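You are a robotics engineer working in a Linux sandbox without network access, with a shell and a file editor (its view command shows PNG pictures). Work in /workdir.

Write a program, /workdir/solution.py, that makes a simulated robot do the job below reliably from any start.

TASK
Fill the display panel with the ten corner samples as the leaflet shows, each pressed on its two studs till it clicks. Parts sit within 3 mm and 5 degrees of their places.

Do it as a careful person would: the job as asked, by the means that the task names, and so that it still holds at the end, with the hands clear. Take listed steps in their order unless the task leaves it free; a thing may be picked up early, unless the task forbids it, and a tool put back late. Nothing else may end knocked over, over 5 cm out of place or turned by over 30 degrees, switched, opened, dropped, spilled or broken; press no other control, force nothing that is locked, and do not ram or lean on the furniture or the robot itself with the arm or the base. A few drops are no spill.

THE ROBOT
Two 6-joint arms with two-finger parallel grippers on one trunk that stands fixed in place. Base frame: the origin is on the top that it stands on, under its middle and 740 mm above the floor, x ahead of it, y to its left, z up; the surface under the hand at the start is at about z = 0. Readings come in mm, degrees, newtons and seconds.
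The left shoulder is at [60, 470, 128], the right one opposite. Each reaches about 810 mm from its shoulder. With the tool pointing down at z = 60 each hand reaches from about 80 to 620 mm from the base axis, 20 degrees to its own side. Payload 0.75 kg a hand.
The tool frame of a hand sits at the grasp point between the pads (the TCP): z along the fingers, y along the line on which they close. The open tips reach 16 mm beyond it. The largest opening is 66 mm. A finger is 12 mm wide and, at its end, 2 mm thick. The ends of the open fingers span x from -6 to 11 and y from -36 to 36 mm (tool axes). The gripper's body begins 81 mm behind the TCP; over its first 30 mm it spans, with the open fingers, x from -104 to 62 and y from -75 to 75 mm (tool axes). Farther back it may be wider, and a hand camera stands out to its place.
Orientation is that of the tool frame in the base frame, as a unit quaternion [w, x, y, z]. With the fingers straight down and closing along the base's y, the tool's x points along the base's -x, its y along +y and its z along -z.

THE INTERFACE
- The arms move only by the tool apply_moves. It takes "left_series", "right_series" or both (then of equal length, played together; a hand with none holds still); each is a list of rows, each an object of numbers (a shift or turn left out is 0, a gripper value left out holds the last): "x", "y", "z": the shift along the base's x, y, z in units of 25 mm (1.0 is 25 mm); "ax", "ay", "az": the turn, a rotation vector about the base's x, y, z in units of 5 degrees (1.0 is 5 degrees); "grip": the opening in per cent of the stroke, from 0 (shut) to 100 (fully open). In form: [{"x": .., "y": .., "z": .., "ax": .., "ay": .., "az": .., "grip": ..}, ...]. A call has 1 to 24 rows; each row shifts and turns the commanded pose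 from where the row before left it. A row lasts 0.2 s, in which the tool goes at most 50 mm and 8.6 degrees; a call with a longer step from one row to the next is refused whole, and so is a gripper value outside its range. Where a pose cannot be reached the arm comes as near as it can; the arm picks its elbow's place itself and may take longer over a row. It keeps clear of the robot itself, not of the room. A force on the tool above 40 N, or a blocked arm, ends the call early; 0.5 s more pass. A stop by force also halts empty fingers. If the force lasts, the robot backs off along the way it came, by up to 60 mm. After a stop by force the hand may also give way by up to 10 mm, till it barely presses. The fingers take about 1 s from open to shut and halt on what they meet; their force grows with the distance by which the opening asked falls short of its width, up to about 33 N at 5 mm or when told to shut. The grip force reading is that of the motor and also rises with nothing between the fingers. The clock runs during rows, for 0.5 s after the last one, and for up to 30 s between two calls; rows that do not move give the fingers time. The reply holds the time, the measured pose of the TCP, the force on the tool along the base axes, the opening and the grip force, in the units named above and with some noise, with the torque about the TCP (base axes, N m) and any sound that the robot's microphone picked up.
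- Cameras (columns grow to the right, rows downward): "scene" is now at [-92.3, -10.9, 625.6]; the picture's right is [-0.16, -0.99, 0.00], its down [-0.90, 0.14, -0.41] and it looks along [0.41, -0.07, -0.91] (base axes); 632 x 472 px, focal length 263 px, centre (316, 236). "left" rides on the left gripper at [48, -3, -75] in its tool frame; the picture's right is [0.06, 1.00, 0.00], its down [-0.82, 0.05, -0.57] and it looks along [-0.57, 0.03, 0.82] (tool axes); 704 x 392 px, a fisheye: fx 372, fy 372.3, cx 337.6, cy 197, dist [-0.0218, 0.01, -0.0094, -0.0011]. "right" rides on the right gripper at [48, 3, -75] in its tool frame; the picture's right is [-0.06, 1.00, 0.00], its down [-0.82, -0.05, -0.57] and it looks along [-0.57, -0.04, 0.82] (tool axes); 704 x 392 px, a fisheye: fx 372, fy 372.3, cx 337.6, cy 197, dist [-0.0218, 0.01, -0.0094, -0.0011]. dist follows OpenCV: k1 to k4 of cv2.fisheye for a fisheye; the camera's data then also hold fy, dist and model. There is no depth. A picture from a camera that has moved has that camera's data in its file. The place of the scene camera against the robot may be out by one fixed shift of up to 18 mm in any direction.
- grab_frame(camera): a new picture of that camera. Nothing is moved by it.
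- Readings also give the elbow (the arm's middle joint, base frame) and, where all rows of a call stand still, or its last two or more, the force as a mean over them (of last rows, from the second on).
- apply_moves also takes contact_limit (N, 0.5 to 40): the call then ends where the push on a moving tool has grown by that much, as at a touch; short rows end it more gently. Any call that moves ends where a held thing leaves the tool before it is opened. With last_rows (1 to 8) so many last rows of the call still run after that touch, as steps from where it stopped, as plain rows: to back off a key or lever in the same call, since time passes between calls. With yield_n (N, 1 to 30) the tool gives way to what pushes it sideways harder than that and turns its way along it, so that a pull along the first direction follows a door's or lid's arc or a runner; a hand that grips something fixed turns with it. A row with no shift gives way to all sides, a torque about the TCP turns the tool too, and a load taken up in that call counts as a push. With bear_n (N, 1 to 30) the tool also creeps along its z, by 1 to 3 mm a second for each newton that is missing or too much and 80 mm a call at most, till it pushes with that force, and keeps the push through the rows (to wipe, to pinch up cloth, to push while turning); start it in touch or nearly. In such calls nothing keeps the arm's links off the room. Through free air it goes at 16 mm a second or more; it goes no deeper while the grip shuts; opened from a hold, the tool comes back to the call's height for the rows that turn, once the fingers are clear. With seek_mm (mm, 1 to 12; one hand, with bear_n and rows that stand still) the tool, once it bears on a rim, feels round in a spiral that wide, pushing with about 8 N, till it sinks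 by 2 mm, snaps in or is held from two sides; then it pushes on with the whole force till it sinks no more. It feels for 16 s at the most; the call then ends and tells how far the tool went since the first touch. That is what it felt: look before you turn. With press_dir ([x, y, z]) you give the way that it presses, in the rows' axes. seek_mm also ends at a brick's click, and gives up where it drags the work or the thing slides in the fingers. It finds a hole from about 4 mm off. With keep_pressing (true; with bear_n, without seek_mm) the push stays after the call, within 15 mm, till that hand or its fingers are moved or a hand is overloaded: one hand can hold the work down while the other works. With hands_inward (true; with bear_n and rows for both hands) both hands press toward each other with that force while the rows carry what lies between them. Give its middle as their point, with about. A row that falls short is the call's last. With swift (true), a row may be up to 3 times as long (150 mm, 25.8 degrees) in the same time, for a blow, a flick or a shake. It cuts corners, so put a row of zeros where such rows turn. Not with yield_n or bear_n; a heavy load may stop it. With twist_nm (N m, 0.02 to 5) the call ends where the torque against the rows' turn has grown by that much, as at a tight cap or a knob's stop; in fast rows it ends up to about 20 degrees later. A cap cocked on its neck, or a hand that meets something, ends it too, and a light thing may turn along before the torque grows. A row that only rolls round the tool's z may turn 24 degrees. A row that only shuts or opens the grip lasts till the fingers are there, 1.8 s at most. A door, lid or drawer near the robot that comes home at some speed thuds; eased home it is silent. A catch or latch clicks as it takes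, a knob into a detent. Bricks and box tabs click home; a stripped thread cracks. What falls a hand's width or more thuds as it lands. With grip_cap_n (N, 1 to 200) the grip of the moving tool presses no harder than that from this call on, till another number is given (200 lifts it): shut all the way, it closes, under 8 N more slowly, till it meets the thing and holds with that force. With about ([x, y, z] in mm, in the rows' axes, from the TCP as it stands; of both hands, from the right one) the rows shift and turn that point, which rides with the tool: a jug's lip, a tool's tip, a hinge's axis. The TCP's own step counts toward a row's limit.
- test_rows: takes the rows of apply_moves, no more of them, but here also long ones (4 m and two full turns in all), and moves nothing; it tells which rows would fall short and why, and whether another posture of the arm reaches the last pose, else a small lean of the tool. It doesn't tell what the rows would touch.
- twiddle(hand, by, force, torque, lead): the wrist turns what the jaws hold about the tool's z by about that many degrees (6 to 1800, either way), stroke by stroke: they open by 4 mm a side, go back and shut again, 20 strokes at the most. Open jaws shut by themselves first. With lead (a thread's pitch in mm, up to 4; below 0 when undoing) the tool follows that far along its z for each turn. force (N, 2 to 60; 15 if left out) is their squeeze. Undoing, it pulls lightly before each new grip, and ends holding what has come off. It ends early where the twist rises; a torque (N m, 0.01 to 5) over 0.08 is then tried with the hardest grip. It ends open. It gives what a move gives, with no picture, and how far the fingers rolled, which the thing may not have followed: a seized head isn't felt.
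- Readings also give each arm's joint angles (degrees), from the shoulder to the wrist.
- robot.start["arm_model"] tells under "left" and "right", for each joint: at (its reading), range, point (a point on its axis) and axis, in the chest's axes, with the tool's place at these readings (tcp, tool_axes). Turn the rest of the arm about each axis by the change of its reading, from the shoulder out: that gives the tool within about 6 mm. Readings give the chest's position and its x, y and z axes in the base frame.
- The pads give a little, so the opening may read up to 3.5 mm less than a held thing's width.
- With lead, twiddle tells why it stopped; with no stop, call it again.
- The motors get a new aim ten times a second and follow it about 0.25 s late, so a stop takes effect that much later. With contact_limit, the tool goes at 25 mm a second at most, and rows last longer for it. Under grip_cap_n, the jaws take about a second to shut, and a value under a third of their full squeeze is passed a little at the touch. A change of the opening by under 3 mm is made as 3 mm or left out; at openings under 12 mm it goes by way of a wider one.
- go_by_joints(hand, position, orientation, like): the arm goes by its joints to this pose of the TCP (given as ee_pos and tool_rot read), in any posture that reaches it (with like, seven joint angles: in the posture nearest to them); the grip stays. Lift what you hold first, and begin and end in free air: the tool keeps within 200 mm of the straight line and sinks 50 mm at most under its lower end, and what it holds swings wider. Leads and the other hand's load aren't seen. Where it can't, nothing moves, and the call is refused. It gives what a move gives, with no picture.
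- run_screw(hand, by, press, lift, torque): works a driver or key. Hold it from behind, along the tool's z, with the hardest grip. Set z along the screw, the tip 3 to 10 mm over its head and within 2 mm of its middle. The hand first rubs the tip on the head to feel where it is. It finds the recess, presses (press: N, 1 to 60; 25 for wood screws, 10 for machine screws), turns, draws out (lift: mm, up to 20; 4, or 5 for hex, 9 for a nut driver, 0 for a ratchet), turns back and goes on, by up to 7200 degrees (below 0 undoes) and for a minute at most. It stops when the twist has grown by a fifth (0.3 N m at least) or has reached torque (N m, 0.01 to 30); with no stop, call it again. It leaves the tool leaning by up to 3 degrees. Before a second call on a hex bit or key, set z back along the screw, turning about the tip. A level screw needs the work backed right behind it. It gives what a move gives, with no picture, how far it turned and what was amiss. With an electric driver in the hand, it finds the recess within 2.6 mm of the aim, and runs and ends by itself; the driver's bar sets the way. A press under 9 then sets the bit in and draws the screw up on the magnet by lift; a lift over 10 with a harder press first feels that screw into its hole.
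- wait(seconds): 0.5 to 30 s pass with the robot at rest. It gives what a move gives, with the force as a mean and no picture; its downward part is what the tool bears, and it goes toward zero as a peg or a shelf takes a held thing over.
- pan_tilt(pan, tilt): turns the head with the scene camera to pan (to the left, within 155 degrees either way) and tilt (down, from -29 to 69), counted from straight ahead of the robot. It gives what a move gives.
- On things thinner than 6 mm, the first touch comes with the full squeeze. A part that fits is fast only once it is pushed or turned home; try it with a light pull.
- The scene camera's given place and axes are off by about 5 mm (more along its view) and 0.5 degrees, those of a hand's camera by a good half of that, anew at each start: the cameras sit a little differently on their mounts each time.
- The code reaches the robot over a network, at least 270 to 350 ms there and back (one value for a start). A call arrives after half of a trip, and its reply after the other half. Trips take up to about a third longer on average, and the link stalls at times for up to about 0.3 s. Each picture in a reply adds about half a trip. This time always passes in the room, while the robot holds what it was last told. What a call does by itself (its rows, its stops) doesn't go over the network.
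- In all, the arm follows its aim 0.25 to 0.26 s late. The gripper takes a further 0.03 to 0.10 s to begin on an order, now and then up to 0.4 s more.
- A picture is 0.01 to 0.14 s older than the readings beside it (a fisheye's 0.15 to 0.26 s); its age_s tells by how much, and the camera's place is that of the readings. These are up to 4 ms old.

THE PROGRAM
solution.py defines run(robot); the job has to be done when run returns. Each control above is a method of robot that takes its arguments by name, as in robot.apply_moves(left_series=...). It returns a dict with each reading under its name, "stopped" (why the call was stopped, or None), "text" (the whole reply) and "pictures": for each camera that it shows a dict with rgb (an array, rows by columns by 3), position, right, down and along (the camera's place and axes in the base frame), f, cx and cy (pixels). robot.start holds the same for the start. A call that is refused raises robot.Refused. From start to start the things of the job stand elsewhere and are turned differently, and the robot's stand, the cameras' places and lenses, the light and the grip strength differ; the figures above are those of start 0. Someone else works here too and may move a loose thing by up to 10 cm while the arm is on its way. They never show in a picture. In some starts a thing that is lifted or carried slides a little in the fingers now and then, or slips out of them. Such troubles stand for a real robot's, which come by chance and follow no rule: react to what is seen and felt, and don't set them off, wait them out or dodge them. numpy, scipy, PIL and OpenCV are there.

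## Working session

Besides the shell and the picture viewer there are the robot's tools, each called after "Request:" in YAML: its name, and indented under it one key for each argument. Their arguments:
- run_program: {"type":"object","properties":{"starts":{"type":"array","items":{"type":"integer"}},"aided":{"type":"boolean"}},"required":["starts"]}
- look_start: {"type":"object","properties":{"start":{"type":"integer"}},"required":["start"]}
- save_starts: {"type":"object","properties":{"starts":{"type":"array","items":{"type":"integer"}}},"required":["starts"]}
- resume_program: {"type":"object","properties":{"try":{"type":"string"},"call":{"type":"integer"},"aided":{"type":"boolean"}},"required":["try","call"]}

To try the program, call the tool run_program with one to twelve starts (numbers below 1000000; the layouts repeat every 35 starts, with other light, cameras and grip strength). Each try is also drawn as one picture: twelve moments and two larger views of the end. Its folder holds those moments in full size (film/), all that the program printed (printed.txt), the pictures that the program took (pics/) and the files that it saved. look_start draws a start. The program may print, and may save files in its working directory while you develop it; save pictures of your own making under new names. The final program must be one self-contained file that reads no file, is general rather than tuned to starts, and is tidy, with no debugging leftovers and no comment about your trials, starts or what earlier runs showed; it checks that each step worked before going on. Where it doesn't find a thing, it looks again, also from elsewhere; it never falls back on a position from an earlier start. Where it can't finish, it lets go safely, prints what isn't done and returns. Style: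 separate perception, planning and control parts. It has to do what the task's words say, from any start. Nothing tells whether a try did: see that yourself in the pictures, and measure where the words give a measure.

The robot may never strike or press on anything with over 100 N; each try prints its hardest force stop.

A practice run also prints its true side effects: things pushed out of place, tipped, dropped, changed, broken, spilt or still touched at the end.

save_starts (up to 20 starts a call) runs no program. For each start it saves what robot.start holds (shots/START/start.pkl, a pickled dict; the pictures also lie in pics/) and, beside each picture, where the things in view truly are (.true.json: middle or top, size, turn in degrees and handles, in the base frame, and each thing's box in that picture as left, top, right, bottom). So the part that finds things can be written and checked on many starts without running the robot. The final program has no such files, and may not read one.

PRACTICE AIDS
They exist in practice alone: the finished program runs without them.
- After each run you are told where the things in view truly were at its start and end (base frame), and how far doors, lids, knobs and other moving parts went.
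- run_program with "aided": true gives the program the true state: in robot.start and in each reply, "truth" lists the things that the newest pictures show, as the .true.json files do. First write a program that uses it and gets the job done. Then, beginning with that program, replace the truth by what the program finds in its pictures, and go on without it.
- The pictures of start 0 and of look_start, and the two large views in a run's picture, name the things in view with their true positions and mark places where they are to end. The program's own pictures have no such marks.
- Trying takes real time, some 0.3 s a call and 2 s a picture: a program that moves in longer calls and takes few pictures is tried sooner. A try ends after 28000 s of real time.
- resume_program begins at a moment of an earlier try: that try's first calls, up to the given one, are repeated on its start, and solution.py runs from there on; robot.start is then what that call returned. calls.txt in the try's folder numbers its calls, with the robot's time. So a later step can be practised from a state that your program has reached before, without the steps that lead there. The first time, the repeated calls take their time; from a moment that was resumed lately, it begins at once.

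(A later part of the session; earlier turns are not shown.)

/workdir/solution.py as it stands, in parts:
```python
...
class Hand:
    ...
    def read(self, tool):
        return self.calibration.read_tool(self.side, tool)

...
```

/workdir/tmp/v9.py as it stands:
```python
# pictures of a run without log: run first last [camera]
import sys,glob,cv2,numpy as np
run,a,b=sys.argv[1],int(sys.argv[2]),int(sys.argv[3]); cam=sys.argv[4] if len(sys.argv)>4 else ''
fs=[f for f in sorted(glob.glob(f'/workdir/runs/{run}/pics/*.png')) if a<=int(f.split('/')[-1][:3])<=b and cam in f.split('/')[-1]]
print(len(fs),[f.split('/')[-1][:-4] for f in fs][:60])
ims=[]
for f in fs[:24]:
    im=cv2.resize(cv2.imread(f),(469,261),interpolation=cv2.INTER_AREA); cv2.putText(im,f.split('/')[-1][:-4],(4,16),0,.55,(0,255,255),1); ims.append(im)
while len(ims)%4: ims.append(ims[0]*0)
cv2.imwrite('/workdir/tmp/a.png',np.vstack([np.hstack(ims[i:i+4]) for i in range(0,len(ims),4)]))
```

View /workdir/runs/042_start1041/film.png

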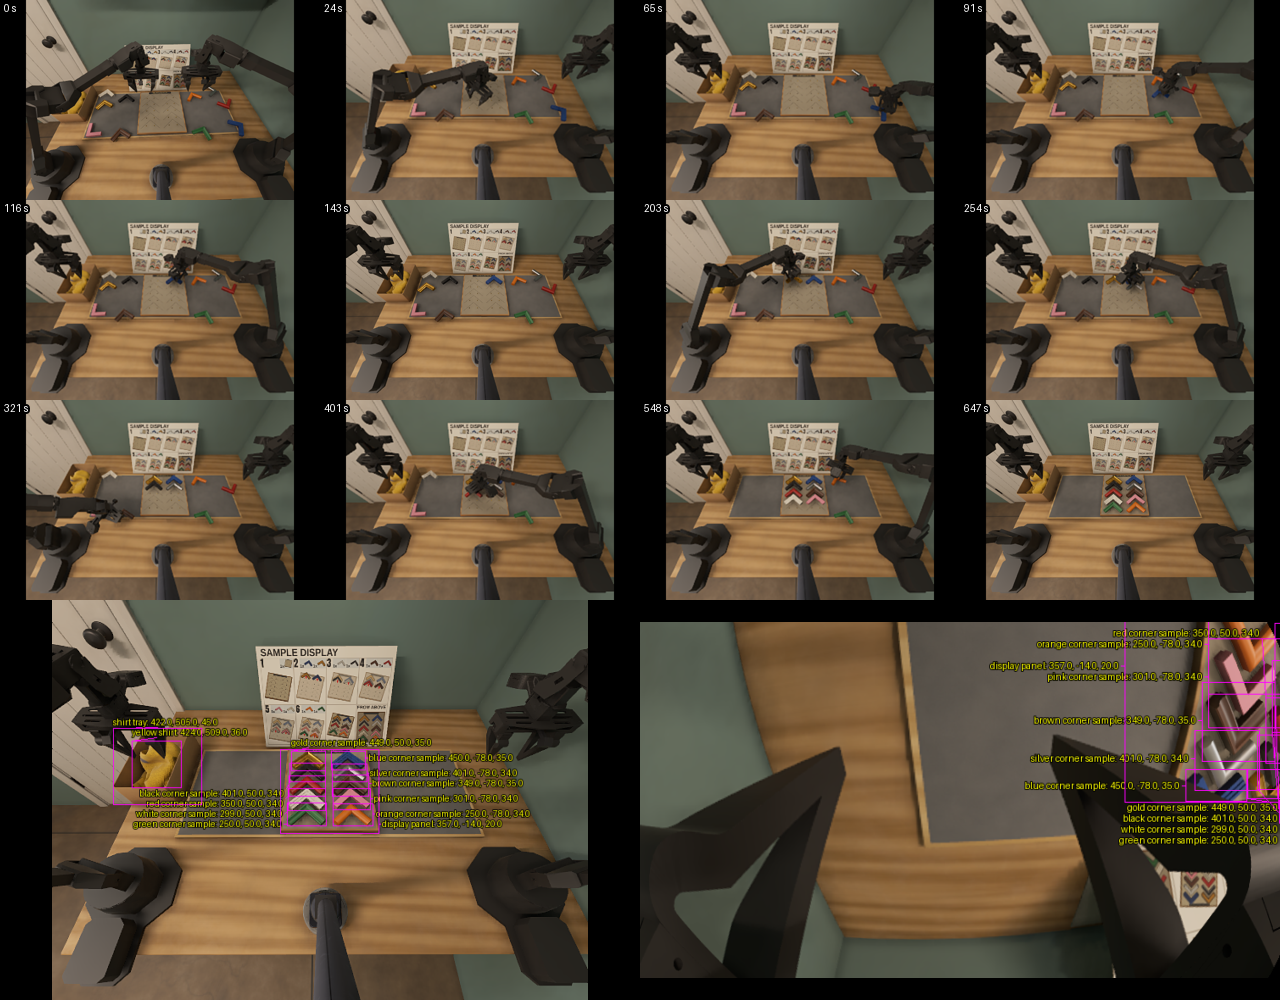

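```bash
cd /workdir && cmp solution.py keep/solution_042.py && ls runs/042_start1043/film | tr '\n' ' '; python - <<'E'
import cv2,glob,numpy as np
ims=[]
for s in range(1039,1051):
    f=sorted(glob.glob(f'/workdir/runs/042_start{s}/film/*.png'))
    f=[x for x in f if cv2.imread(x).shape[:2]==(472,632)][-1]
    im=cv2.imread(f)[0:330,60:572]; cv2.putText(im,str(s),(4,320),0,.7,(0,255,255),2); ims.append(im)
cv2.imwrite('/workdir/tmp/b.png',np.vstack([np.hstack(ims[i:i+4]) for i in range(0,12,4)]))
E
python tmp/v9.py 042_start1041 55 100 left
```

```text
00_0s.png 01_24s.png 02_52s.png 03_94s.png 04_119s.png 05_159s.png 06_197s.png 07_252s.png 08_325s.png 09_469s.png 10_570s.png 11_694s.png 3 ['086_left', '088_left', '093_left']Traceback (most recent call last):
  File "<stdin>", line 5, in <module>
IndexError: list index out of range
```

View /workdir/tmp/b.png

```text
The path /workdir/tmp/b.png does not exist. Please provide a valid path.
```

View /workdir/tmp/a.png

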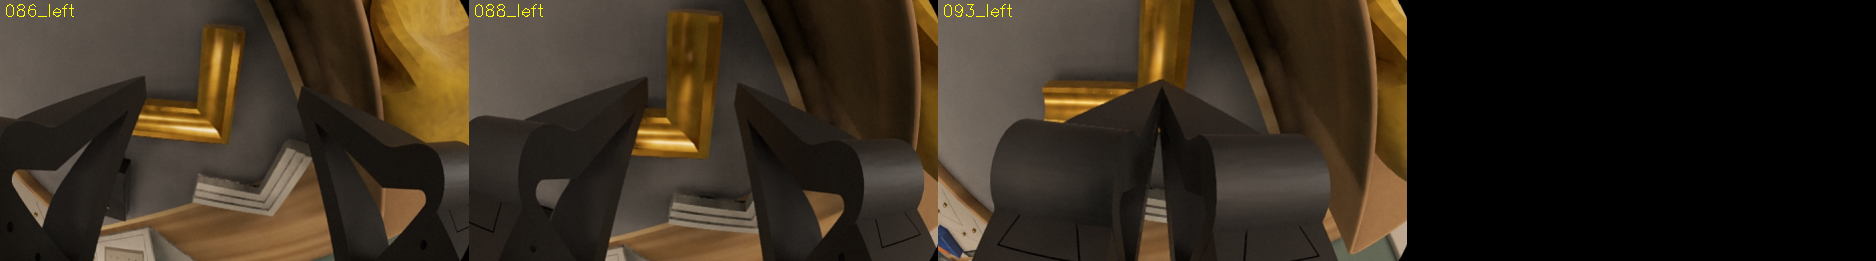

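```bash
cd /workdir && python - <<'E'
import cv2,glob,numpy as np
ims=[]
for s in range(1039,1051):
    im=cv2.imread(sorted(glob.glob(f'/workdir/runs/042_start{s}/film/*.png'))[-1])
    im=cv2.resize(im,(632,472))[0:340,70:562].copy(); cv2.putText(im,str(s),(4,330),0,.7,(0,255,255),2); ims.append(im)
cv2.imwrite('/workdir/tmp/b.png',np.vstack([np.hstack(ims[i:i+4]) for i in range(0,12,4)]))
E
grep -n "#" solution.py | grep -v "=====" | cut -c1-140; python -c "import ast;ast.parse(open('/workdir/solution.py').read());print('ok')"
```

```text
21:# Geometry
173:# Perception: pictures and model fitting
179:    # A finger's outline as the hand's camera sees it, in the tool's frame, with y counted from its pad.
411:# Perception: the corner samples
419:# A sample's stances: how it is turned from lying flat, and the heights at which its middle is looked for.
446:    # A crease that shows within this angle (in radians) of an outline merges with it.
698:# Perception: the panel
832:        # The pattern repeats from row to row; only the panel's ends tell the rows apart.
957:# Perception: the table, from the head's camera
1048:# Planning
1051:# The leaflet's steps in their order: sample, row from the far end, column (1 left, -1 right).
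1465:# Control
1801:# The job
1846:    # ---- Getting to know the table ----
1930:    # ---- Taking a sample ----
2117:    # ---- Seating a sample ----
2208:    # ---- The whole job ----
ok
```

View /workdir/tmp/b.png

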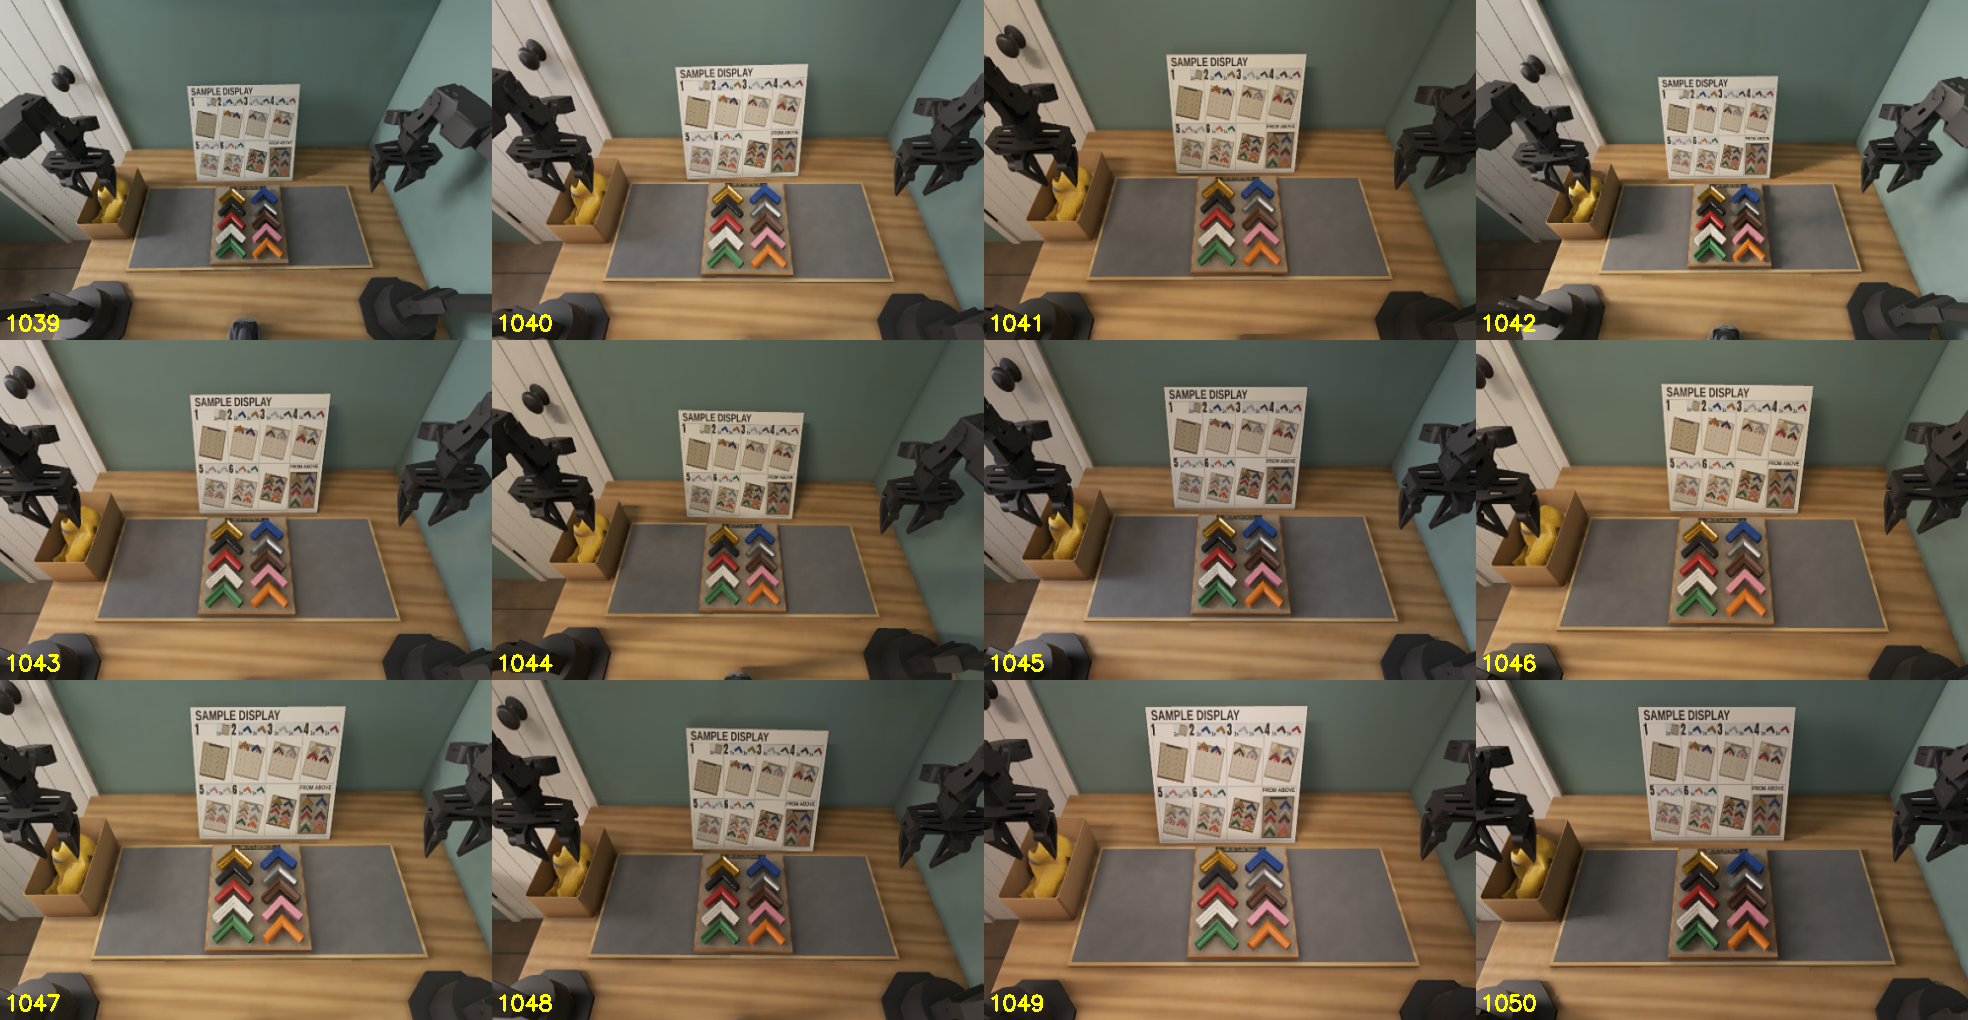

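```bash
cd /workdir && cmp solution.py keep/solution_042.py && echo same && python3 -c "import ast;ast.parse(open('solution.py').read());print('parses')" && wc -l solution.py && grep -nE "open\(|pickle|truth|imread|imwrite|np\.load|np\.save" solution.py | head
```

```text
same
parses
2263 solution.py
```

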